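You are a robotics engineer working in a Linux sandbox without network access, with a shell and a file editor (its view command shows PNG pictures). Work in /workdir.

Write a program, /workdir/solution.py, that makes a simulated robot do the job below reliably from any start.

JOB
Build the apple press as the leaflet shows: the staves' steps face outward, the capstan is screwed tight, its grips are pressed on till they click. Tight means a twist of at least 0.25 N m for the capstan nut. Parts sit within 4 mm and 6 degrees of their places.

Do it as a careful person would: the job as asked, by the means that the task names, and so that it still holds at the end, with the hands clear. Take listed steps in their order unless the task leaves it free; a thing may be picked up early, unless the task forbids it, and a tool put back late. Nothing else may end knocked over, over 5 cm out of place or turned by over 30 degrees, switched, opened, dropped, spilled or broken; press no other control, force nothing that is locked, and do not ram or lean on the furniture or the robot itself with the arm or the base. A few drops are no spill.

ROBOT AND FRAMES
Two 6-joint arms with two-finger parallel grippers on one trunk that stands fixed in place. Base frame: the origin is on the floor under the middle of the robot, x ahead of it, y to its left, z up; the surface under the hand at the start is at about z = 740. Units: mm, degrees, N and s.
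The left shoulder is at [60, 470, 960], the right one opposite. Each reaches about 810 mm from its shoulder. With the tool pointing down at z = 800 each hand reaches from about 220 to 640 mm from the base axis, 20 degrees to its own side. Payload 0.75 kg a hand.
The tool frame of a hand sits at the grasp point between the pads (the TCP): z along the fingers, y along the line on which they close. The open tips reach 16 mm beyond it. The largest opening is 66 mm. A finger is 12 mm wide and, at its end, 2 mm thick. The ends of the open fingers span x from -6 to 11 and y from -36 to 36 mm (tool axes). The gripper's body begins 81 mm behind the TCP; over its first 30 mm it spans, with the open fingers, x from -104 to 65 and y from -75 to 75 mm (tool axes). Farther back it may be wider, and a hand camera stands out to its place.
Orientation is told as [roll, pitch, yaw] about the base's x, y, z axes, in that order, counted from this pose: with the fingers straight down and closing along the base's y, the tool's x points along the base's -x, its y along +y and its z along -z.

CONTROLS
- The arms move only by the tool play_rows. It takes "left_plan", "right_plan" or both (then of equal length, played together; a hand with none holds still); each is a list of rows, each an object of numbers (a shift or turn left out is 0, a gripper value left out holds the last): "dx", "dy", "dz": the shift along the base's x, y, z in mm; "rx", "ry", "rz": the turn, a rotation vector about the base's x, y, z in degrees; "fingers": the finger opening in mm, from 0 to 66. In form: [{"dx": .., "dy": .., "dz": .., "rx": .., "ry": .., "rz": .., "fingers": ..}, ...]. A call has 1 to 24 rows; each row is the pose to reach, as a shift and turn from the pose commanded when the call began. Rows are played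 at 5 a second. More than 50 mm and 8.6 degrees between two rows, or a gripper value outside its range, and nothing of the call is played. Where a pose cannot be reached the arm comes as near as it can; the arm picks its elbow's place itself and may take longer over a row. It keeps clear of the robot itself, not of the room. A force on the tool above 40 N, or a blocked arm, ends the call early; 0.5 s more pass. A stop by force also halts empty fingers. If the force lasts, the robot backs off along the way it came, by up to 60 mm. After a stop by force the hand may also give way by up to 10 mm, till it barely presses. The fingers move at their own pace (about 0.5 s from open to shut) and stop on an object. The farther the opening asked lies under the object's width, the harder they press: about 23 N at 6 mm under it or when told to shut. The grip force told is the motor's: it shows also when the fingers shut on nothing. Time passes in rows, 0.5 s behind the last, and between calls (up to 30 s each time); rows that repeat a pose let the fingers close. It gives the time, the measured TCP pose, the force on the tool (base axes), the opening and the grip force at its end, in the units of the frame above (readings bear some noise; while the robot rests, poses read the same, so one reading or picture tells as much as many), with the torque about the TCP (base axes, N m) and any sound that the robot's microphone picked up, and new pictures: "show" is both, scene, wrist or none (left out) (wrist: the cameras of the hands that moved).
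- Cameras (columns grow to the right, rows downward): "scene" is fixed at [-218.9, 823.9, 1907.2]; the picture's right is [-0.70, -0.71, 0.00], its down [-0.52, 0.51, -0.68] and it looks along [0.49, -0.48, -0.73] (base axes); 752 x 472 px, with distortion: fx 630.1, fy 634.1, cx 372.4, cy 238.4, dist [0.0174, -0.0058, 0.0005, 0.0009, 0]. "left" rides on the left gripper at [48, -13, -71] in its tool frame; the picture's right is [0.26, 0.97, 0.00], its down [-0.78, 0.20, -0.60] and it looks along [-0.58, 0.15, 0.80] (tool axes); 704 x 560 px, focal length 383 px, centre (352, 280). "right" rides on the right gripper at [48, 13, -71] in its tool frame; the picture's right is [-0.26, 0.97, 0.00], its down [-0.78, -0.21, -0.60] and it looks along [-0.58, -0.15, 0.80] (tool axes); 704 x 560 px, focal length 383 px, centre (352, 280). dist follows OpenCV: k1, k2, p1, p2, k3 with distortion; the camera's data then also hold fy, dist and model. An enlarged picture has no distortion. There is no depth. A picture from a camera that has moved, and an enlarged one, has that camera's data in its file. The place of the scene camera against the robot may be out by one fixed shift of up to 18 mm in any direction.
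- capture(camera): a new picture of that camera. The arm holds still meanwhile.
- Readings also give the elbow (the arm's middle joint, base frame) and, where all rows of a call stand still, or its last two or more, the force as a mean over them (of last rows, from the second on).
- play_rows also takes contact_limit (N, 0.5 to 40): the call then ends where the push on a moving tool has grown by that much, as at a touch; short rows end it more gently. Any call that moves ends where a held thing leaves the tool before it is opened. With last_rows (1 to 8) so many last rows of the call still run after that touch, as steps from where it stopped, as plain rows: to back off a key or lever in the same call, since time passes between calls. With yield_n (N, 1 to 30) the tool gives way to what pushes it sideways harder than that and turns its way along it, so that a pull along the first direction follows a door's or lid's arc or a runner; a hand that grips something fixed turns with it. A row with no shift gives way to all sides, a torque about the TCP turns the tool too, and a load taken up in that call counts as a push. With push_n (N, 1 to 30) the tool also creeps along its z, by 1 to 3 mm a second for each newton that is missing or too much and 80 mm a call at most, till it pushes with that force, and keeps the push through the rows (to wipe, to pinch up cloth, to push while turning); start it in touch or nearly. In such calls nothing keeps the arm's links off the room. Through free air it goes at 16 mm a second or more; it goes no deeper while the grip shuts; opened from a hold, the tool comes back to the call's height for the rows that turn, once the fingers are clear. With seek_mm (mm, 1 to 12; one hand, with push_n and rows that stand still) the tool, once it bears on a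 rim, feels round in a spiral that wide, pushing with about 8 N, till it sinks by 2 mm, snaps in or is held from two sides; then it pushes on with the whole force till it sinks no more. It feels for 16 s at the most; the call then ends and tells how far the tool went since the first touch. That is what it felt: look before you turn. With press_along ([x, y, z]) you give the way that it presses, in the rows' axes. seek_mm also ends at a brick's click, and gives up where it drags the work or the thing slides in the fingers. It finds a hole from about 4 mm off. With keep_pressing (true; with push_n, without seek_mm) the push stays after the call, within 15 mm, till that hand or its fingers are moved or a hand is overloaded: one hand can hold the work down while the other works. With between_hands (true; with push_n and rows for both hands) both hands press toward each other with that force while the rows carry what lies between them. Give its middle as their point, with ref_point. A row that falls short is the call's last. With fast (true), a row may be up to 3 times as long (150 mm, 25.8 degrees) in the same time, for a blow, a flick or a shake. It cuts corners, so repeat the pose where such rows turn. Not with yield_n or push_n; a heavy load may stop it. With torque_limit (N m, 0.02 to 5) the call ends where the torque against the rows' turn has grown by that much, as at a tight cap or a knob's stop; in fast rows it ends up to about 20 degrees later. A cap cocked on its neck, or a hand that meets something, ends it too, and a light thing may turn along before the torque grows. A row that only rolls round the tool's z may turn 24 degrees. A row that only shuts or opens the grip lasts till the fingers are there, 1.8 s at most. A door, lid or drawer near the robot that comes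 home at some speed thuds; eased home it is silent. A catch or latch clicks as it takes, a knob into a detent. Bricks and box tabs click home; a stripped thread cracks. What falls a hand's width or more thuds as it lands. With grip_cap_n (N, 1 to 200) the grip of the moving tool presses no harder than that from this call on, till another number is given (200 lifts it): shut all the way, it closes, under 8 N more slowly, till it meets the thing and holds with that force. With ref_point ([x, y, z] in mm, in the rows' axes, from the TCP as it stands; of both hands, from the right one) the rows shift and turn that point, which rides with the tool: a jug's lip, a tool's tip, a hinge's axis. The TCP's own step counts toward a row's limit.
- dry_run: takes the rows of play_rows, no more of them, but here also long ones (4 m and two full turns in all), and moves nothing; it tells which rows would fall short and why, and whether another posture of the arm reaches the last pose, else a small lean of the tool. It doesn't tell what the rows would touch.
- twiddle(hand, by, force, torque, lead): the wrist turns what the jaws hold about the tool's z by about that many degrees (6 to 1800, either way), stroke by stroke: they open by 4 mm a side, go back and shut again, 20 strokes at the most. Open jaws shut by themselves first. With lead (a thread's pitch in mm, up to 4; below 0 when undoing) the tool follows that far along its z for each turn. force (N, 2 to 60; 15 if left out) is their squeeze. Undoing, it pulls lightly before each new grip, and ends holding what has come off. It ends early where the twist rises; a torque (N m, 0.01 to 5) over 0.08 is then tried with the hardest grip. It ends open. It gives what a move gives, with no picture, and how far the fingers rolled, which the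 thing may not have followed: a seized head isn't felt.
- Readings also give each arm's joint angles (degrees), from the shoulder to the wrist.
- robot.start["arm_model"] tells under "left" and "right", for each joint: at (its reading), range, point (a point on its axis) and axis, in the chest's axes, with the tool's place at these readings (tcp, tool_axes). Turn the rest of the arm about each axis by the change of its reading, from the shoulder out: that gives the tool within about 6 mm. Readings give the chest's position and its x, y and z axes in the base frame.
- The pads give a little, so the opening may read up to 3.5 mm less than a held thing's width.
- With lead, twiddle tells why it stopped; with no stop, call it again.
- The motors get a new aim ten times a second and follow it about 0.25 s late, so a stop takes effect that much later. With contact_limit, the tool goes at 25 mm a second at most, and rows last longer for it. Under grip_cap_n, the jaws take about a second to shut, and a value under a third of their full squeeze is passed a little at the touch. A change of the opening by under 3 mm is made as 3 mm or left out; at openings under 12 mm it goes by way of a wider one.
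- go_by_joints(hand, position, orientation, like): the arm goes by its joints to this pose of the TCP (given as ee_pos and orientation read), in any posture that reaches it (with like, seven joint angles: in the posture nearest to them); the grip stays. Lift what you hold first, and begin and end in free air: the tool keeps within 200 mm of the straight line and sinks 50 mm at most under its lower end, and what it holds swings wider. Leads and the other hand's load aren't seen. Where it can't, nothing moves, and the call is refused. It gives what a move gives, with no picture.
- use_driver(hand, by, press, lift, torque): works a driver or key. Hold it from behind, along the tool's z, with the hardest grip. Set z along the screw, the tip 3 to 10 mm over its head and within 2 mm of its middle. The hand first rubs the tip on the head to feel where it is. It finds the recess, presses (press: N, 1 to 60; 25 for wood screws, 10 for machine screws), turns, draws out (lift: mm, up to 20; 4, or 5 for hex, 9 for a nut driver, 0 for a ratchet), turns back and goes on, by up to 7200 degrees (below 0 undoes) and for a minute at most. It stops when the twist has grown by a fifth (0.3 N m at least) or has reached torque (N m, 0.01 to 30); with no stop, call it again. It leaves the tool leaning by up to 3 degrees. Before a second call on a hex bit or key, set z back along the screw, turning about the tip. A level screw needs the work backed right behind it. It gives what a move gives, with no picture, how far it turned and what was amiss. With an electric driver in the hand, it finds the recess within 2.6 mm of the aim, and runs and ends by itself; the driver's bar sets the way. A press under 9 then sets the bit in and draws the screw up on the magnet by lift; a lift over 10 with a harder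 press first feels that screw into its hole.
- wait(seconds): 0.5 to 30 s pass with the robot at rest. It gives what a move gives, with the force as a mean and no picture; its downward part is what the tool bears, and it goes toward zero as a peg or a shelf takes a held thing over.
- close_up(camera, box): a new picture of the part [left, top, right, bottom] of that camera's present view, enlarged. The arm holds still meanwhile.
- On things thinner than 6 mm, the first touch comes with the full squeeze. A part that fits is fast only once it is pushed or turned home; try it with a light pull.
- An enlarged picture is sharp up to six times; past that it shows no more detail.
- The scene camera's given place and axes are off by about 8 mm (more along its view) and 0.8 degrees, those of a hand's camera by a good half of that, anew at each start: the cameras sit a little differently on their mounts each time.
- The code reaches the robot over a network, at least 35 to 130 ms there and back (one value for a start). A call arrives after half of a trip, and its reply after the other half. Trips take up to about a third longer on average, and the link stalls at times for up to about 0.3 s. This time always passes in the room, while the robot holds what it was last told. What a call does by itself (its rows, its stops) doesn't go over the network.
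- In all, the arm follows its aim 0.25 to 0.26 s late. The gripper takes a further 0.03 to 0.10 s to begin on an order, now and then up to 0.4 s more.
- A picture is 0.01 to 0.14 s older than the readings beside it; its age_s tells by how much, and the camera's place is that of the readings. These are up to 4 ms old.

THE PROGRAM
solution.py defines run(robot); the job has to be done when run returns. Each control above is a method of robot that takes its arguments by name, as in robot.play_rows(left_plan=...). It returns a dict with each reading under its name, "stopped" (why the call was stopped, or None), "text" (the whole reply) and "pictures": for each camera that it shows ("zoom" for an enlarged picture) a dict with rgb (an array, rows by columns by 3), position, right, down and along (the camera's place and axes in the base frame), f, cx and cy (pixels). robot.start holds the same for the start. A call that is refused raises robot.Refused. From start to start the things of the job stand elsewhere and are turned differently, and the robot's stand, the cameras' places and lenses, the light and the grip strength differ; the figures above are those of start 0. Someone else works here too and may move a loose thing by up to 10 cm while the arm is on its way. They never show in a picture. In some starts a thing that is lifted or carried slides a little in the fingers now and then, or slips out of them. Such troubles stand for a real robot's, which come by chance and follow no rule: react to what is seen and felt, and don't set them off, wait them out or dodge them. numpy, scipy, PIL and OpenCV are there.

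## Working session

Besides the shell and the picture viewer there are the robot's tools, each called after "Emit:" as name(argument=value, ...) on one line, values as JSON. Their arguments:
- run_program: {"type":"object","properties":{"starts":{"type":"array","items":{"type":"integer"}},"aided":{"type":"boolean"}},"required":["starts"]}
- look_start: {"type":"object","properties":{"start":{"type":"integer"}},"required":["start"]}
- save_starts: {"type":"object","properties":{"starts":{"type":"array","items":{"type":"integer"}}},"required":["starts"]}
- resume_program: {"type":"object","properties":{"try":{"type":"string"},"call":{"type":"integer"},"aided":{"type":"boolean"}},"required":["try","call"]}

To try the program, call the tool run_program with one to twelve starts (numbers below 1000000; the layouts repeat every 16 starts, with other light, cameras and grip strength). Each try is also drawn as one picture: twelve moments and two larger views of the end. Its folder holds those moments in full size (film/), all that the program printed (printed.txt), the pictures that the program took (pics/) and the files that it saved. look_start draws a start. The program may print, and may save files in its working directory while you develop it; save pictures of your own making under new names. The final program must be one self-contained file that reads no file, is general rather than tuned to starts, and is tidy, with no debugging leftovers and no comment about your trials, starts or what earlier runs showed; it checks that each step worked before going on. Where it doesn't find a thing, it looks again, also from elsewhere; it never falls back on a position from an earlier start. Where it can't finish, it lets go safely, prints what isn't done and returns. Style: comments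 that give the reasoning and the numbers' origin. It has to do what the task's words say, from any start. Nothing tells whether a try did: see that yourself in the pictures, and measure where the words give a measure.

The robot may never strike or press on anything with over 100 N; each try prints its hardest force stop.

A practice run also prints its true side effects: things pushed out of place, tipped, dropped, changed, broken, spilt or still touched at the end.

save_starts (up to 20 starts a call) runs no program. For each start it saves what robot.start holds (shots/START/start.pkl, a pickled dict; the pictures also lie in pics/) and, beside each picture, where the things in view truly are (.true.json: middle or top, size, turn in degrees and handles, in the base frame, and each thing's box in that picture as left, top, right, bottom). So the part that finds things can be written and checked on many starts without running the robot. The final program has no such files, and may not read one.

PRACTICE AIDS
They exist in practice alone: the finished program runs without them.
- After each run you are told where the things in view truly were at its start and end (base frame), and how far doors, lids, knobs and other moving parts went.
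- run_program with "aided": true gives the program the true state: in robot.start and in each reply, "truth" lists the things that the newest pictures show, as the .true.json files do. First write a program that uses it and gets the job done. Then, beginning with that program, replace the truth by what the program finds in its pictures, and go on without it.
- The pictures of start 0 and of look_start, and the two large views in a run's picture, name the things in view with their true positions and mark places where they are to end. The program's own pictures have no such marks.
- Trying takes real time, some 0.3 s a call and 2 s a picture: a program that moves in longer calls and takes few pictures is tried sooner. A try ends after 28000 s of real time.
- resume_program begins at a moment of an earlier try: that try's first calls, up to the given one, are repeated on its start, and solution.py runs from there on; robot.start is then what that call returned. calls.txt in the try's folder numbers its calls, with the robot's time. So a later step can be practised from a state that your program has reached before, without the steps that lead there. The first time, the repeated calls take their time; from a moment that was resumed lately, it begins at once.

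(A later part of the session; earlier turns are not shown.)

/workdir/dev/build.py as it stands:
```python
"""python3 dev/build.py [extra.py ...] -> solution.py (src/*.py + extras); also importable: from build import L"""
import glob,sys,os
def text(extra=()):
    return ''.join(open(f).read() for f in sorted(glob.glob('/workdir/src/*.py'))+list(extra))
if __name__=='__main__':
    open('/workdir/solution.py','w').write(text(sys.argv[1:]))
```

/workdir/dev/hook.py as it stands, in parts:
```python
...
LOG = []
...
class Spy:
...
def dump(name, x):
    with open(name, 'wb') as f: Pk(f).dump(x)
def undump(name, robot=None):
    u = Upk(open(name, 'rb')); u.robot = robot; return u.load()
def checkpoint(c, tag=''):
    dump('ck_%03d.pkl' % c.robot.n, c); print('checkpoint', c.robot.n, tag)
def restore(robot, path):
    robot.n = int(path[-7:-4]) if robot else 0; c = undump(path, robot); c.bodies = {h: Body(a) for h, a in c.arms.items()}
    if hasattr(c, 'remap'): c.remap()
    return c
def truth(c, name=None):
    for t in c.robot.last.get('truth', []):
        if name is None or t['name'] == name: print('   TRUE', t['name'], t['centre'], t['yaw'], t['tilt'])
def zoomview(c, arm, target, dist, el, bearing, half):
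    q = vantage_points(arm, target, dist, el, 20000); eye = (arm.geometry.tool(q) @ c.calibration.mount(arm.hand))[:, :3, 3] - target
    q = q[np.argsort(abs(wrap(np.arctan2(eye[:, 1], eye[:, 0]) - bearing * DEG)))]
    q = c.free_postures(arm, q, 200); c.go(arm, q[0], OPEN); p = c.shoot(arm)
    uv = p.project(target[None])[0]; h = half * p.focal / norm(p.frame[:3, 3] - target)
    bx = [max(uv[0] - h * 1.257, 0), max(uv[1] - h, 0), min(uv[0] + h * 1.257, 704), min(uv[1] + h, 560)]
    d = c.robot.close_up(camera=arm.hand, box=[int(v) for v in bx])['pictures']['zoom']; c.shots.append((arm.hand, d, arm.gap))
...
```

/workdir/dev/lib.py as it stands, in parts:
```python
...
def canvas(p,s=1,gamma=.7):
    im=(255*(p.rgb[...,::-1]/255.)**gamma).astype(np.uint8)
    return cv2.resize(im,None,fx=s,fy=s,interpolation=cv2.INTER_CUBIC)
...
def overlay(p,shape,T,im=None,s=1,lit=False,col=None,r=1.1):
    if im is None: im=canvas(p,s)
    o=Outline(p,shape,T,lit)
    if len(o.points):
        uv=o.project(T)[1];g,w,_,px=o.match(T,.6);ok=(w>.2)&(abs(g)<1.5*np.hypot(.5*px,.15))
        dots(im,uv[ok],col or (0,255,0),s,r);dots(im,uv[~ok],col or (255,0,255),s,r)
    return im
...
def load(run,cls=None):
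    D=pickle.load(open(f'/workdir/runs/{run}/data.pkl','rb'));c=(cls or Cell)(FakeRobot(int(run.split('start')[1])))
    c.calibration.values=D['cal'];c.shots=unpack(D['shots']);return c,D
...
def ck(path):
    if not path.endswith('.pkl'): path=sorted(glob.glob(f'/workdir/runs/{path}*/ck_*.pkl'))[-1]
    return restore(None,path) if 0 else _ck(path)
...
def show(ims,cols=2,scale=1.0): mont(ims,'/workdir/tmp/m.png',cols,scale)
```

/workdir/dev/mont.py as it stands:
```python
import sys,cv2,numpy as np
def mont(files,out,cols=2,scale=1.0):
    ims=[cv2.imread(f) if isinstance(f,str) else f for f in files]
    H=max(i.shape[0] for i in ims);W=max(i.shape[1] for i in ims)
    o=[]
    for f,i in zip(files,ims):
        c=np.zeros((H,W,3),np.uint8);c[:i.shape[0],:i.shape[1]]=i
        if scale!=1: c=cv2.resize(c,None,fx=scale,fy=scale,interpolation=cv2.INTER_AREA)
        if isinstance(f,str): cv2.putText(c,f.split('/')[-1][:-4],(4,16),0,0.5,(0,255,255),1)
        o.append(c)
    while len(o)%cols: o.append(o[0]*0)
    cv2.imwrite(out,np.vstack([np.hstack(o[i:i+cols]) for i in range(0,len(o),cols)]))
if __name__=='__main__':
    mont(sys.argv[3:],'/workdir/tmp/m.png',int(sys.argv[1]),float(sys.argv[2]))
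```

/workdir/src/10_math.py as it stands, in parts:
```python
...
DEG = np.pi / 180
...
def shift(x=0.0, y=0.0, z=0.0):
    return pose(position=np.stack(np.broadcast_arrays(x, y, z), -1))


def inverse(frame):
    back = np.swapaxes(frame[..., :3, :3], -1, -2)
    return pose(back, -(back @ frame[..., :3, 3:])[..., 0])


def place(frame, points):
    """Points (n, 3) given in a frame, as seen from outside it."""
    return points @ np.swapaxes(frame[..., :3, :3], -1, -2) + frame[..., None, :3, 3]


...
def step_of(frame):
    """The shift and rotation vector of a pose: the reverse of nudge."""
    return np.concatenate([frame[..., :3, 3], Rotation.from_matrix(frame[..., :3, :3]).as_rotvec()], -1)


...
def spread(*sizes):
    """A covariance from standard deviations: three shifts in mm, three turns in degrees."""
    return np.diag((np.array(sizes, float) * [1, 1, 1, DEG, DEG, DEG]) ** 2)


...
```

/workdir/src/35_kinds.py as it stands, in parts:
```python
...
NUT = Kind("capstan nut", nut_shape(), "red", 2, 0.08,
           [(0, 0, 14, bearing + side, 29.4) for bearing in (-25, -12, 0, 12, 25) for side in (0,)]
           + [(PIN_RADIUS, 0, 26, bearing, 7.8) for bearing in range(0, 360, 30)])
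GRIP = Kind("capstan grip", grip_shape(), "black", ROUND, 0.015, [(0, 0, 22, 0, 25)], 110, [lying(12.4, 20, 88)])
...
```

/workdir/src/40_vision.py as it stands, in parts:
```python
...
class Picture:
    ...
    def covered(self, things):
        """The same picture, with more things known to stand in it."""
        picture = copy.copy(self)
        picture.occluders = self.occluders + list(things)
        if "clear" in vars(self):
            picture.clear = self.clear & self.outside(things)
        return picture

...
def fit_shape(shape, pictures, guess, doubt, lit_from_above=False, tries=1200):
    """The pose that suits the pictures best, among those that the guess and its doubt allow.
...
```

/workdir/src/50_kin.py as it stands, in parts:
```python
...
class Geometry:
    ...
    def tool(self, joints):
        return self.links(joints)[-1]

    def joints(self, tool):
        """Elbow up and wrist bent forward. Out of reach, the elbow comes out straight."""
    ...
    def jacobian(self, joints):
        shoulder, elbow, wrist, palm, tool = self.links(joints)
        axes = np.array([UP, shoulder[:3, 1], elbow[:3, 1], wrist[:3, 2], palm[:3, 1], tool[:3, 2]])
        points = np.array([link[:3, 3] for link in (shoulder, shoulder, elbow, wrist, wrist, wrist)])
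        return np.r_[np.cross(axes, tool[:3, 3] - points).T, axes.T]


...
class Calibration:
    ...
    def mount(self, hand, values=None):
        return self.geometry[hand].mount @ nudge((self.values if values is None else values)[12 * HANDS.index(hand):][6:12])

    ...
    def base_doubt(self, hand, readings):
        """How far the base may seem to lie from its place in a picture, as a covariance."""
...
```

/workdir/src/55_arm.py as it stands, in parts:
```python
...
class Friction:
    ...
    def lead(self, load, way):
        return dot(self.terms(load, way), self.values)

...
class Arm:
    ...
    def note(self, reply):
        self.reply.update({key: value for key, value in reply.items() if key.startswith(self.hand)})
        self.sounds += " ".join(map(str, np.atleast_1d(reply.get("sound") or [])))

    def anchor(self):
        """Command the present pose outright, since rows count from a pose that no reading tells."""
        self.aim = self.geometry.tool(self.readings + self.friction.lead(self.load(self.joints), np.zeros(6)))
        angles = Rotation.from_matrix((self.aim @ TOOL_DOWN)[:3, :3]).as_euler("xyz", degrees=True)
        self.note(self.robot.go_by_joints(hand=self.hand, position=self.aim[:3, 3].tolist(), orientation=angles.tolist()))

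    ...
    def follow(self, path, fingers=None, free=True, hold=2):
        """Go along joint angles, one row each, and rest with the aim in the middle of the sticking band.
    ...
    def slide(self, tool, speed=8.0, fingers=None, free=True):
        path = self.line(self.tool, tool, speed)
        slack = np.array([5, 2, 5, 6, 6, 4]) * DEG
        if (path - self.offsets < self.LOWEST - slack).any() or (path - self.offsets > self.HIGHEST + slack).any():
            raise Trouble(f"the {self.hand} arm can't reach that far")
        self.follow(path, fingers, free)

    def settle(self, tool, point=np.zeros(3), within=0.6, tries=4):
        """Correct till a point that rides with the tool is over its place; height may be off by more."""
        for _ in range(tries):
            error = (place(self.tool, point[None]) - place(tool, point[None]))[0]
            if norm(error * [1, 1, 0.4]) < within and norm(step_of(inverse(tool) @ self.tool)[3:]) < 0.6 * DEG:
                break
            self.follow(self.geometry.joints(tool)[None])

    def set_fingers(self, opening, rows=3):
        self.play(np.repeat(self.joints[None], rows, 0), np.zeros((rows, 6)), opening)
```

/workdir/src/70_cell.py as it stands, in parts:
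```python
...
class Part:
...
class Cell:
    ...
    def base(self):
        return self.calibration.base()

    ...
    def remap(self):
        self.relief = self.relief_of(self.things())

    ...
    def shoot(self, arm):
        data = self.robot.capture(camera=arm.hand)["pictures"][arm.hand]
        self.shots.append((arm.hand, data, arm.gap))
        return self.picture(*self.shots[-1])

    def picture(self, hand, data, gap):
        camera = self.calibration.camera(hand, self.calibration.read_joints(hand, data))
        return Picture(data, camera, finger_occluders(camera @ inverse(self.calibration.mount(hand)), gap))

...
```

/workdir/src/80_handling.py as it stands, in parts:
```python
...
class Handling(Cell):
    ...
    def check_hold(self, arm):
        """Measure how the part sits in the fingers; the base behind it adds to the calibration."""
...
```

View /workdir/tmp/m.png

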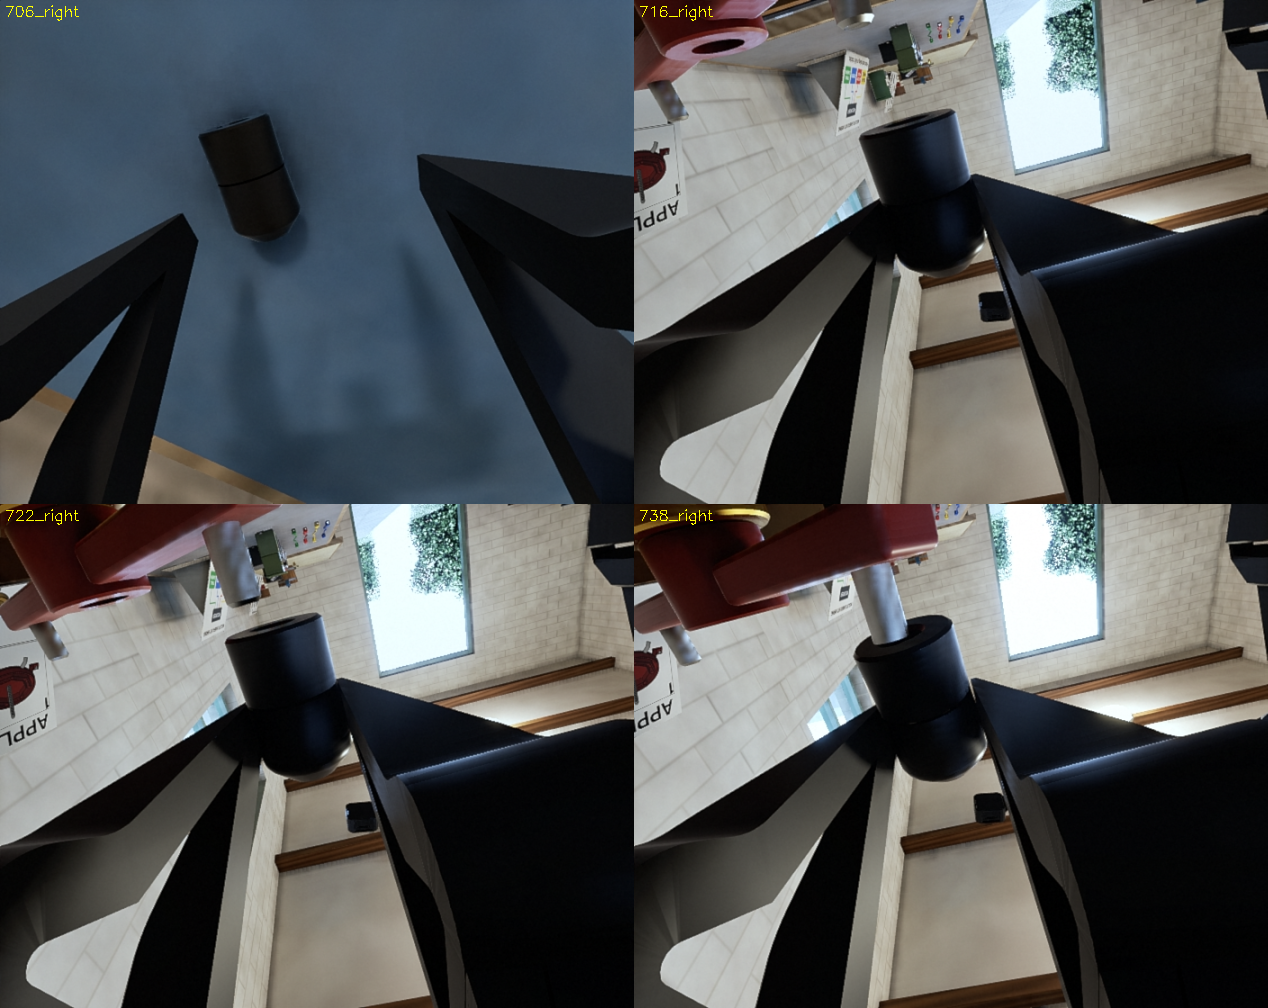

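```bash
cd /workdir; cat > dev/m10.py <<'E'
def run(robot):
    robot = Spy(robot); c = restore(robot, '/workdir/runs/023_start0/ck_665.pkl'); arm = c.arms['right']
    def state(t):
        q = arm.readings; lag = arm.geometry.joints(arm.aim) - q - arm.friction.lead(arm.load(arm.joints), np.zeros(6))
        arm.note(robot.wait(seconds=2)); tau = arm.geometry.jacobian(q).T @ np.r_[np.array(arm.reply['right_contact_force']) / 1000, arm.reply['right_ft_torque']]
        print(t, (lag / DEG).round(2), tau.round(1), arm.reply['right_contact_force'], arm.tool[:3, 3])
    def raw(dq):
        aim = arm.geometry.tool(arm.geometry.joints(arm.aim) + np.array(dq) * DEG); ch = np.r_[aim[:3, 3] - arm.aim[:3, 3], step_of(aim @ inverse(arm.aim))[3:] / DEG]
        arm.note(robot.play_rows(right_plan=[dict(zip(("dx", "dy", "dz", "rx", "ry", "rz"), ch.tolist()))] * 3)); arm.aim = aim
    try:
        state('pressed'); print(robot.dry_run(right_plan=[dict(dz=1.0)])['text'][:300])
        T = shift(z=30) @ arm.tool
        arm.follow(arm.geometry.joints(shift(z=np.array([0, 10, 20, 30])) @ arm.tool), free=False); state('lifted'); print(T[:3, 3])
        arm.anchor(); state('anchored')
        for j, steps in ((1, (-.5, -.5, -.5, -.5, .5, .5, .5, .5, .5, .5, -1)), (2, (-.4, -.4, -.4, .4, .4, .4, .4, -.4)), (4, (-.3, -.3, .3, .3, .3))):
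            for s in steps: raw(np.eye(6)[j] * s); state('j%d' % j)
    except Exception: traceback.print_exc(); checkpoint(c)
    dump('log.pkl', LOG)
E
python3 dev/build.py dev/hook.py dev/m10.py
```

```text
(no output)
```

Emit:
resume_program(try="023_start0", call=665)

```text
start 0: the program ran to its end; ended at 1735 s after 54 calls; force stops 1, the hardest at 40 N; side effects: cider grip0 is still touched; picture: runs/024_start0/film.png
truly, at the start (base frame, mm): strainer plate middle [299.0, 220.0, 747.0], turned 135.0 degrees; pressing board middle [392.0, -161.0, 754.0], turned -76.0 degrees; spacer block middle [314.0, 22.0, 753.0], turned 87.0 degrees; spacer block middle [560.0, -266.0, 753.0], turned 31.0 degrees; thrust collar middle [512.0, -105.0, 744.0], turned 137.0 degrees; stave middle [296.0, 440.0, 798.0], turned -90.0 degrees; stave middle [296.0, 360.0, 798.0], turned -90.0 degrees; stave middle [342.0, 440.0, 798.0], turned -90.0 degrees; stave middle [342.0, 360.0, 798.0], turned -90.0 degrees; stave middle [388.0, 440.0, 798.0], turned -90.0 degrees; stave middle [388.0, 360.0, 798.0], turned -90.0 degrees; stave middle [434.0, 440.0, 798.0], turned -90.0 degrees; stave middle [434.0, 360.0, 798.0], turned -90.0 degrees; basket hoop middle [533.0, 467.0, 748.0], turned -173.0 degrees; capstan nut middle [591.0, 20.0, 757.0], turned -89.0 degrees; capstan grip middle [379.0, -309.0, 753.0], turned 144.0 degrees
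truly, at the end (base frame, mm): pressing board middle [485.0, 150.0, 820.0], turned -20.0 degrees; spacer block middle [485.0, 149.0, 847.0], turned 23.0 degrees; spacer block middle [484.0, 150.0, 873.0], turned -152.0 degrees; thrust collar middle [485.0, 149.0, 890.0], turned -138.0 degrees; stave middle [485.0, 215.0, 845.0], turned -180.0 degrees; stave middle [439.0, 103.0, 844.0], turned -45.0 degrees; stave middle [485.0, 84.0, 844.0], turned 0.0 degrees; stave middle [532.0, 103.0, 844.0], turned 45.0 degrees; stave middle [532.0, 197.0, 845.0], turned 135.0 degrees; stave middle [551.0, 150.0, 844.0], turned 90.0 degrees; stave middle [419.0, 150.0, 844.0], turned -90.0 degrees; basket hoop middle [486.0, 150.0, 889.0], turned -180.0 degrees; capstan nut middle [485.0, 150.0, 912.0], turned -143.0 degrees; capstan grip middle [433.0, 120.0, 983.0], turned -85.0 degrees; capstan grip middle [457.0, -21.0, 753.0], turned 179.0 degrees; leaflet middle [753.0, 254.0, 873.0], turned -85.0 degrees
5.42]
j1 [ 0.   -1.23  0.21  0.38  0.   -0.32] [-1.1  3.6  1.1 -0.3 -1.5 -0. ] [5.4, 5.5, -4.9] [429.24 106.52 987.86]
j1 [ 0.01 -1.34  0.24  0.55 -0.06 -0.17] [-1.7  3.1  0.2 -0.  -1.8 -0.1] [8.5, 8.0, -3.8] [428.82 106.26 992.41]
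j1 [ 0.02 -0.67  0.12  0.26 -0.08 -0.07] [-0.8  2.5  0.4 -0.1 -1.4 -0. ] [5.3, 6.0, -3.0] [429.21 106.32 993.81]
j1 [ 0.02 -0.05  0.08 -0.01 -0.07  0.15] [ 0.2  1.3  0.6 -0.3 -0.5 -0.1] [0.7, 1.9, -1.7] [429.08 106.18 995.25]
j1 [ 0.03  0.43  0.13  0.08 -0.16  0.19] [-0.   0.7  0.1  0.  -0.4  0. ] [1.4, 2.2, -0.8] [428.89 106.04 994.63]
j1 [ 0.03  0.95  0.07  0.12 -0.15  0.01] [ 1.  -1.2 -0.1  0.   0.7  0. ] [-3.5, -2.3, 1.5] [428.9  106.02 994.3 ]
j1 [ 0.01  1.14  0.26  0.62 -0.16 -0.38] [ 2.  -1.7  0.6 -0.3  1.8  0.1] [-8.4, -7.5, 1.8] [428.9  106.53 990.9 ]
j1 [ 0.03  1.27  0.2   0.46 -0.21 -0.15] [ 2.2 -1.8  0.1 -0.2  1.2 -0. ] [-7.2, -4.4, 2.2] [429.01 106.39 986.37]
j1 [ 0.06  0.19  0.31  0.44 -0.26 -0.24] [-0.1 -0.3  0.3 -0.2  0.2 -0. ] [-1.8, -2.6, 0.3] [429.22 106.41 987.15]
j2 [ 0.03  0.22 -0.03  0.44 -0.11 -0.16] [-0.  -0.2  0.4 -0.2  0.3 -0. ] [-2.0, -2.9, 0.1] [429.21 106.64 987.87]
j2 [ 0.07  0.2   0.12  0.8  -0.28 -0.71] [ 1.4  0.5  1.5 -0.6  1.1  0. ] [-6.0, -5.5, -1.4] [430.12 107.38 991.15]
j2 [ 0.04  0.23 -0.19  0.01 -0.1  -0.03] [-0.5  1.4  0.7 -0.3 -0.2 -0. ] [1.3, 0.0, -2.0] [431.09 107.92 993.2 ]
j2 [ 0.02  0.26  0.23  0.12 -0.04  0.07] [-0.1  0.8  0.2 -0.  -0.4 -0. ] [1.5, 2.0, -1.1] [431.   107.81 993.1 ]
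j2 [ 0.02  0.28  0.31 -0.14  0.    0.41] [-1.   0.3 -0.8  0.3 -1.1 -0.1] [4.9, 5.0, 0.2] [430.74 107.28 990.85]
j2 [ 0.06  0.26  0.43  0.21 -0.13  0.03] [-1.6  0.3 -0.8  0.4 -0.9  0. ] [5.6, 3.9, -0.1] [429.92 106.58 988.27]
j2 [ 0.03  0.32  0.2  -0.2  -0.1   0.4 ] [-0.5  0.7 -0.1  0.1 -0.4  0. ] [2.7, 2.5, -0.9] [428.98 105.87 984.82]
j2 [ 0.03  0.32 -0.14  0.31 -0.02  0.08] [ 1.1  0.5  0.8 -0.4  0.4 -0.1] [-3.3, -1.9, -0.9] [429.07 105.91 985.63]
j4 [ 0.07  0.25  0.24  0.39 -0.14 -0.26] [-0.7  0.9 -0.1  0.  -0.5 -0. ] [3.6, 2.9, -1.1] [430.64 106.27 986.33]
j4 [ 0.05  0.3   0.17  0.39 -0.3  -0.19] [ 0.2  0.3  0.3 -0.1  0.1 -0. ] [-0.6, -0.5, -0.5] [430.74 106.18 986.52]
j4 [ 0.03  0.35  0.1   0.25  0.08 -0.02] [-0.2  0.  -0.  -0.   0.   0. ] [0.5, 0.0, 0.0] [430.83 106.3  986.74]
j4 [ 0.03  0.4   0.02 -0.02  0.39  0.19] [-1.3  0.5 -0.5  0.2 -0.9 -0. ] [4.5, 3.5, -0.3] [430.59 106.22 987.07]
j4 [ 0.01  0.42 -0.09 -0.07  0.25  0.2 ] [-0.4 -0.2 -0.5  0.1 -0.5 -0.1] [1.6, 1.8, 0.5] [428.98 106.15 987.52]
```

```bash
cd /workdir; head -9 runs/024_start0/printed.txt
```

```text
pressed [-0.3   2.55  0.42 -1.64 -0.04  0.72] [ 1.9 -7.8 -3.9  1.3  1.8  0.1] [-5.5, -2.4, 11.6] [429.66 106.55 952.15]
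every row is in reach
lifted [-0.06  0.16 -0.29 -0.27  0.19  0.78] [ 0.3  0.8  0.8 -0.3  0.3 -0. ] [-1.5, -1.8, -1.3] [429.42 106.51 982.98]
[429.66 106.55 982.15]
anchored [-0.    0.01 -0.    0.01  0.01  0.16] [-1.   1.1 -0.3  0.1 -1.  -0. ] [4.8, 4.5, -1.3] [429.42 106.52 983.28]
j1 [ 0.02 -0.47  0.03  0.2  -0.06 -0.09] [-0.3  2.3  0.9 -0.4 -0.8 -0.1] [2.2, 2.6, -3.2] [428.95 106.51 984.47]
j1 [-0.01 -0.8   0.03  0.6   0.   -0.37] [ 0.3  2.   1.2 -0.4 -0.1  0. ] [-0.3, 0.3, -3.1] [429.   106.59 985.42]
j1 [ 0.   -1.23  0.21  0.38  0.   -0.32] [-1.1  3.6  1.1 -0.3 -1.5 -0. ] [5.4, 5.5, -4.9] [429.24 106.52 987.86]
j1 [ 0.01 -1.34  0.24  0.55 -0.06 -0.17] [-1.7  3.1  0.2 -0.  -1.8 -0.1] [8.5, 8.0, -3.8] [428.82 106.26 992.41]
```

```bash
cd /workdir; cat > dev/v2.py <<'E'
from lib import *
c=ck('/workdir/runs/023_start0/ck_665.pkl');arm=c.arms['right'];ims=[]
for s in c.shots[-3:]:
    p=c.picture(*s);tool=p.frame@inverse(c.calibration.mount('right'));im=canvas(p,2)
    nut=[q for q in c.built if q.kind is NUT][0];g=c.base@nut.frame
    overlay(p,GRIP.shape,tool@arm.held.frame,im,2);overlay(p,NUT.shape,g,im,2)
    f=fit_shape(NUT.shape,[p.covered([(GRIP.shape,tool@arm.held.frame)])],g,spread(3,3,3,1,1,2));print(f.share,f.count,step_of(inverse(g)@f.frame)/U,place(f.frame,np.array([[62.,0,34],[-62,0,34]]))-place(g,np.array([[62.,0,34],[-62,0,34]])))
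    overlay(p,NUT.shape,f.frame,im,2,col=(0,255,255))
    ims.append(im[:650,:900])
print(c.calibration.base_doubt('right',arm.readings).diagonal()**.5/U)
show(ims[1:],2,.8)
E
python3 dev/v2.py
```

```text
0.6667160585549512 189 [-0.97  0.88 -1.42 -0.5   0.76  2.26] [[ 2.49 -2.68 -2.27]
 [-0.33  1.29 -0.6 ]]
0.711487088997748 242 [-0.    2.15 -1.4  -0.02  0.86  2.63] [[ 2.45 -4.41 -2.33]
 [-0.86  0.22 -0.47]]
0.7261659954156059 239 [-0.53  1.83 -1.7  -0.33  1.03  2.62] [[ 2.71 -4.05 -2.84]
 [-0.59  0.56 -0.58]]
[0.56 0.5  0.6  0.12 0.12 0.18]
```

View /workdir/tmp/m.png

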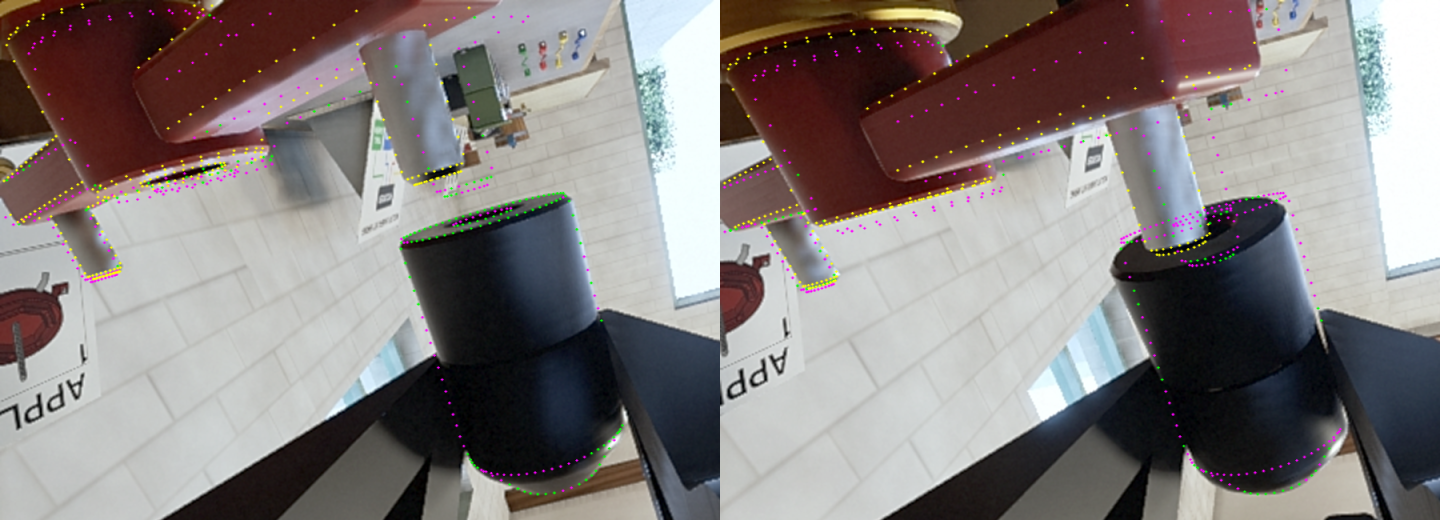

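```bash
cd /workdir
cat > dev/m9.py <<'E'
TIP = np.array([1.25, 0, 16])
def run(robot):
    robot = Spy(robot); c = restore(robot, '/workdir/runs/023_start0/ck_643.pkl'); arm = c.arms['right']
    try:
        nut = [q for q in c.built if q.kind is NUT][0]; rel = inverse(nut.frame) @ undump('/workdir/runs/023_start0/seat.pkl')
        def seat(): return c.base @ nut.frame @ rel
        def tool_at(rise): return shift(z=rise) @ seat() @ inverse(arm.held.frame)
        def renut():
            p = c.picture(*c.shots[-1]); g = c.base @ nut.frame
            f = fit_shape(NUT.shape, [p.covered([(GRIP.shape, arm.tool @ arm.held.frame)])], g, spread(2, 2, 2, 1, 1, 2.5)); nut.frame = inverse(c.base) @ f.frame; print('nut', f.share, (seat() - g @ rel)[:3, 3])
        renut()
        arm.slide(tool_at(22), 4); c.check_hold(arm); renut()
        d = robot.close_up(camera='right', box=[200, 60, 500, 330])['pictures']['zoom']; c.shots.append(('right', d, arm.gap))
        arm.settle(tool_at(20), arm.held.frame[:3, 3]); c.shoot(arm)
        for h in np.arange(17, -26, -3):
            arm.follow(arm.geometry.joints(tool_at(h))[None], free=False)
            e = (arm.tool @ arm.held.frame - seat())[:3, 3]
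            print(h, e, arm.reply[arm.hand + '_contact_force'], arm.gap, arm.sounds)
            if arm.sounds or e[2] - h > 12: break
        c.shoot(arm); truth(c, GRIP.name); checkpoint(c)
        arm.follow(arm.joints[None], free=False); arm.set_fingers(45, 4); s = seat(); c.built.append(Part(GRIP, nut.frame @ rel @ shift(z=e[2]))); arm.held = None; c.remap()
        arm.slide(arm.tool @ shift(z=-35), 6, free=False); c.shoot(arm); truth(c, GRIP.name)
        arm = c.arms['left']; zoomview(c, arm, s[:3, 3] + [0, 0, 20], (200, 260), (5, 15), 150, 35); truth(c, GRIP.name); checkpoint(c)
    except Exception: traceback.print_exc(); checkpoint(c)
    dump('log.pkl', LOG)
E
python3 dev/build.py dev/hook.py dev/m9.py
```

```text
(no output)
```

Emit:
resume_program(try="023_start0", call=643, aided=true)

```text
start 0: the program ran to its end; ended at 1646 s after 26 calls; force stops 1, the hardest at 40 N; side effects: none; picture: runs/025_start0/film.png
truly, at the start (base frame, mm): strainer plate middle [299.0, 220.0, 747.0], turned 135.0 degrees; pressing board middle [392.0, -161.0, 754.0], turned -76.0 degrees; spacer block middle [314.0, 22.0, 753.0], turned 87.0 degrees; spacer block middle [560.0, -266.0, 753.0], turned 31.0 degrees; thrust collar middle [512.0, -105.0, 744.0], turned 137.0 degrees; stave middle [296.0, 440.0, 798.0], turned -90.0 degrees; stave middle [296.0, 360.0, 798.0], turned -90.0 degrees; stave middle [342.0, 440.0, 798.0], turned -90.0 degrees; stave middle [342.0, 360.0, 798.0], turned -90.0 degrees; stave middle [388.0, 440.0, 798.0], turned -90.0 degrees; stave middle [388.0, 360.0, 798.0], turned -90.0 degrees; stave middle [434.0, 440.0, 798.0], turned -90.0 degrees; stave middle [434.0, 360.0, 798.0], turned -90.0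 degrees; basket hoop middle [533.0, 467.0, 748.0], turned -173.0 degrees; capstan nut middle [591.0, 20.0, 757.0], turned -89.0 degrees; capstan grip middle [379.0, -309.0, 753.0], turned 144.0 degrees
truly, at the end (base frame, mm): pressing board middle [485.0, 150.0, 820.0], turned -20.0 degrees; spacer block middle [485.0, 149.0, 847.0], turned 23.0 degrees; spacer block middle [484.0, 150.0, 873.0], turned -152.0 degrees; thrust collar middle [485.0, 149.0, 890.0], turned -138.0 degrees; stave middle [485.0, 215.0, 845.0], turned -180.0 degrees; stave middle [439.0, 103.0, 844.0], turned -45.0 degrees; stave middle [485.0, 84.0, 844.0], turned 0.0 degrees; stave middle [532.0, 103.0, 844.0], turned 45.0 degrees; stave middle [438.0, 196.0, 844.0], turned -135.0 degrees; stave middle [532.0, 197.0, 845.0], turned 135.0 degrees; stave middle [551.0, 150.0, 844.0], turned 90.0 degrees; stave middle [419.0, 150.0, 844.0], turned -90.0 degrees; basket hoop middle [486.0, 150.0, 889.0], turned -180.0 degrees; capstan nut middle [485.0, 150.0, 912.0], turned -144.0 degrees; capstan grip middle [437.0, 114.0, 935.0], turned -85.0 degrees; capstan grip middle [457.0, -21.0, 753.0], turned 179.0 degrees
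nut 0.6801494319857296 [ 2.51 -2.66 -2.22]
   hold 0.72 153 [ 0.08  0.15 -0.27  0.01 -0.03  0.  ] [0.32 0.14 0.06 0.32 0.33 1.48]
   base False [0. 0. 0.]
nut 0.6933218223247902 [ 0.51 -1.55  0.1 ]
17 [ 0.14 -0.35 17.43] [4.2, 2.8, -2.4] 24.1 
14 [-0.18 -0.04 16.52] [-3.2, -2.1, -1.5] 24.1 
11 [ 0.48  0.81 11.68] [4.3, 4.6, -1.5] 24.1 
8 [0.46 0.5  9.72] [6.0, 4.9, -0.7] 24.1 
5 [0.45 0.25 6.9 ] [-1.1, -0.2, -1.1] 24.1 
2 [0.59 0.25 4.25] [-0.6, 0.2, -1.2] 24.1 
-1 [0.83 0.72 2.75] [5.7, 7.0, 0.1] 24.1 
-4 [0.79 0.71 2.65] [-2.4, -2.8, 2.0] 24.1 
-7 [0.97 0.85 2.66] [-3.4, -2.3, 2.1] 24.1 
-10 [1.27 1.35 2.54] [-4.5, -3.4, 2.9] 24.1 
   TRUE capstan grip [437.0, 114.0, 935.0] -83.0 2
   TRUE capstan grip [457.0, -21.0, 753.0] 179.0 88
checkpoint 659 
   TRUE capstan grip [437.0, 114.0, 935.0] -85.0 0
   TRUE capstan grip [457.0, -21.0, 753.0] 179.0 88
   TRUE capstan grip [437.0, 114.0, 935.0] -85.0 0
   TRUE capstan grip [457.0, -21.0, 753.0] 179.0 88
checkpoint 669
```

```bash
cd /workdir && ls -la . src dev runs && wc -l src/*.py
```

```text
.:
total 132
drwxr-xr-x  9 agent agent  4096 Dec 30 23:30 .
drwxr-xr-x 22 root  root   4096 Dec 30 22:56 ..
drwxr-xr-x  2 agent agent  4096 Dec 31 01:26 dev
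drwxr-xr-x  2 agent agent  4096 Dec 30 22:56 pics
drwxr-xr-x 34 agent agent  4096 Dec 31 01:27 runs
drwxr-xr-x 18 agent agent  4096 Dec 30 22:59 shots
-rw-r--r--  1 agent agent 90197 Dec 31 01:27 solution.py
drwxr-xr-x  2 agent agent  4096 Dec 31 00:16 src
drwxr-xr-x  3 agent agent  4096 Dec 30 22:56 start0
drwxr-xr-x  2 agent agent  4096 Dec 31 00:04 tmp

dev:
total 216
drwxr-xr-x 2 agent agent 4096 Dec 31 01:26 .
drwxr-xr-x 9 agent agent 4096 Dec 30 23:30 ..
-rw-r--r-- 1 agent agent  640 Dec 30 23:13 b1.py
-rw-r--r-- 1 agent agent 2689 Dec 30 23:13 b2.py
-rw-r--r-- 1 agent agent 3452 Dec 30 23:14 b3.py
-rw-r--r-- 1 agent agent  457 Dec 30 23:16 b4.py
-rw-r--r-- 1 agent agent 2197 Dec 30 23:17 b5.py
-rw-r--r-- 1 agent agent  337 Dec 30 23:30 build.py
-rw-r--r-- 1 agent agent 1465 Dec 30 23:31 c1.py
-rw-r--r-- 1 agent agent 1046 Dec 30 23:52 c2.py
-rw-r--r-- 1 agent agent  839 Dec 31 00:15 c3.py
-rw-r--r-- 1 agent agent 2950 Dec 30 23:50 col0.py
-rw-r--r-- 1 agent agent 1009 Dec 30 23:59 d0.py
-rw-r--r-- 1 agent agent  878 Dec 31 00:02 d1.py
-rw-r--r-- 1 agent agent 2972 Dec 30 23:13 e0.py
-rw-r--r-- 1 agent agent  704 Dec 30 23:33 f1.py
-rw-r--r-- 1 agent agent 1399 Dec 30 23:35 f2.py
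-rw-r--r-- 1 agent agent 3451 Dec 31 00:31 hook.py
-rw-r--r-- 1 agent agent 1115 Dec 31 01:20 j0.py
-rw-r--r-- 1 agent agent  170 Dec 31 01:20 j1.py
-rw-r--r-- 1 agent agent 3850 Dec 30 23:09 k0.py
-rw-r--r-- 1 agent agent 2100 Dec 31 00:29 lib.py
-rw-r--r-- 1 agent agent 1815 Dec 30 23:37 m1.py
-rw-r--r-- 1 agent agent 1448 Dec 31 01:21 m10.py
-rw-r--r-- 1 agent agent 2025 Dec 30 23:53 m2.py
-rw-r--r-- 1 agent agent  663 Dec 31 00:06 m3.py
-rw-r--r-- 1 agent agent  740 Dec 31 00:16 m4.py
-rw-r--r-- 1 agent agent  495 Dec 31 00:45 m5.py
-rw-r--r-- 1 agent agent 1935 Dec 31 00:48 m6.py
-rw-r--r-- 1 agent agent 2601 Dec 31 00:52 m7.py
-rw-r--r-- 1 agent agent 2445 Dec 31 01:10 m8.py
-rw-r--r-- 1 agent agent 1848 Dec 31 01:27 m9.py
-rw-r--r-- 1 agent agent 3689 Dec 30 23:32 meas.py
-rw-r--r-- 1 agent agent  944 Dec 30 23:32 meas2.py
-rw-r--r-- 1 agent agent 1079 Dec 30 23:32 meas3.py
-rw-r--r-- 1 agent agent 1186 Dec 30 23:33 meas4.py
-rw-r--r-- 1 agent agent  945 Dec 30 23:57 meas5.py
-rw-r--r-- 1 agent agent 1090 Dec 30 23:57 meas6.py
-rw-r--r-- 1 agent agent  739 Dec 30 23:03 mont.py
-rw-r--r-- 1 agent agent 2306 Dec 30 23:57 ms.py
-rw-r--r-- 1 agent agent  817 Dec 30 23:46 n0.py
-rw-r--r-- 1 agent agent 1463 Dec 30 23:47 n1.py
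-rw-r--r-- 1 agent agent  874 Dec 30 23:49 o0.py
-rw-r--r-- 1 agent agent  768 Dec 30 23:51 o1.py
-rw-r--r-- 1 agent agent  853 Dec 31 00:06 p0.py
-rw-r--r-- 1 agent agent  394 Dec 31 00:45 p1.py
-rw-r--r-- 1 agent agent  688 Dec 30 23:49 r0.py
-rw-r--r-- 1 agent agent  203 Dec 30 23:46 s0.py
-rw-r--r-- 1 agent agent  945 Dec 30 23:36 t1.py
-rw-r--r-- 1 agent agent  473 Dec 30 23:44 t2.py
-rw-r--r-- 1 agent agent  419 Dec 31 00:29 v0.py
-rw-r--r-- 1 agent agent 1350 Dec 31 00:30 v1.py
-rw-r--r-- 1 agent agent  761 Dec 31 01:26 v2.py
-rw-r--r-- 1 agent agent 1829 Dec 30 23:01 x0.py

runs:
total 136
drwxr-xr-x 34 agent agent 4096 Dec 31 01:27 .
drwxr-xr-x  9 agent agent 4096 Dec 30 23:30 ..
drwxr-xr-x  3 agent agent 4096 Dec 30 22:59 002_start1
drwxr-xr-x  4 agent agent 4096 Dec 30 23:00 003_start1
drwxr-xr-x  4 agent agent 4096 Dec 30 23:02 004_start1
drwxr-xr-x  4 agent agent 4096 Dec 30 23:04 005_start1
drwxr-xr-x  4 agent agent 4096 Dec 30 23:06 006_start1
drwxr-xr-x  4 agent agent 4096 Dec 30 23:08 007_start1
drwxr-xr-x  4 agent agent 4096 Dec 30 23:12 008_start1
drwxr-xr-x  4 agent agent 4096 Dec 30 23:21 009_start1
drwxr-xr-x  4 agent agent 4096 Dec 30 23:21 009_start2
drwxr-xr-x  4 agent agent 4096 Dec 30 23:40 010_start1
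drwxr-xr-x  4 agent agent 4096 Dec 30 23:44 011_start0
drwxr-xr-x  4 agent agent 4096 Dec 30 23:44 011_start11
drwxr-xr-x  4 agent agent 4096 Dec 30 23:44 011_start2
drwxr-xr-x  4 agent agent 4096 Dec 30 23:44 011_start3
drwxr-xr-x  4 agent agent 4096 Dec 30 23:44 011_start5
drwxr-xr-x  4 agent agent 4096 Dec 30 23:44 011_start6
drwxr-xr-x  4 agent agent 4096 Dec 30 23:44 011_start8
drwxr-xr-x  4 agent agent 4096 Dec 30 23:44 011_start9
drwxr-xr-x  4 agent agent 4096 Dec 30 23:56 012_start0
drwxr-xr-x  4 agent agent 4096 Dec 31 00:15 013_start0
drwxr-xr-x  4 agent agent 4096 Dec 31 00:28 014_start0
drwxr-xr-x  4 agent agent 4096 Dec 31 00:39 015_start0
drwxr-xr-x  4 agent agent 4096 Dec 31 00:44 016_start0
drwxr-xr-x  4 agent agent 4096 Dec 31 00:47 017_start0
drwxr-xr-x  4 agent agent 4096 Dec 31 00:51 018_start0
drwxr-xr-x  4 agent agent 4096 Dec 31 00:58 019_start0
drwxr-xr-x  4 agent agent 4096 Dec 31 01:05 020_start0
drwxr-xr-x  4 agent agent 4096 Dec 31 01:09 021_start0
drwxr-xr-x  4 agent agent 4096 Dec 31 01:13 022_start0
drwxr-xr-x  4 agent agent 4096 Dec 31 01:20 023_start0
drwxr-xr-x  4 agent agent 4096 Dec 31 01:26 024_start0
drwxr-xr-x  4 agent agent 4096 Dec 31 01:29 025_start0

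src:
total 112
drwxr-xr-x 2 agent agent  4096 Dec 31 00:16 .
drwxr-xr-x 9 agent agent  4096 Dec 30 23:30 ..
-rw-r--r-- 1 agent agent  3520 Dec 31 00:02 10_math.py
-rw-r--r-- 1 agent agent  5428 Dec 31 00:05 20_mesh.py
-rw-r--r-- 1 agent agent  4128 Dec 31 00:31 30_models.py
-rw-r--r-- 1 agent agent  4765 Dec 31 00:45 35_kinds.py
-rw-r--r-- 1 agent agent 14026 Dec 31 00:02 40_vision.py
-rw-r--r-- 1 agent agent  3935 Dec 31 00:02 45_search.py
-rw-r--r-- 1 agent agent  6681 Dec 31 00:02 50_kin.py
-rw-r--r-- 1 agent agent  9477 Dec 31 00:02 55_arm.py
-rw-r--r-- 1 agent agent  7795 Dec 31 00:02 60_space.py
-rw-r--r-- 1 agent agent 13721 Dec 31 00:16 70_cell.py
-rw-r--r-- 1 agent agent 11422 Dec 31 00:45 80_handling.py
  109 src/10_math.py
  113 src/20_mesh.py
   85 src/30_models.py
   81 src/35_kinds.py
  261 src/40_vision.py
   76 src/45_search.py
  133 src/50_kin.py
  193 src/55_arm.py
  144 src/60_space.py
  260 src/70_cell.py
  202 src/80_handling.py
 1657 total
```

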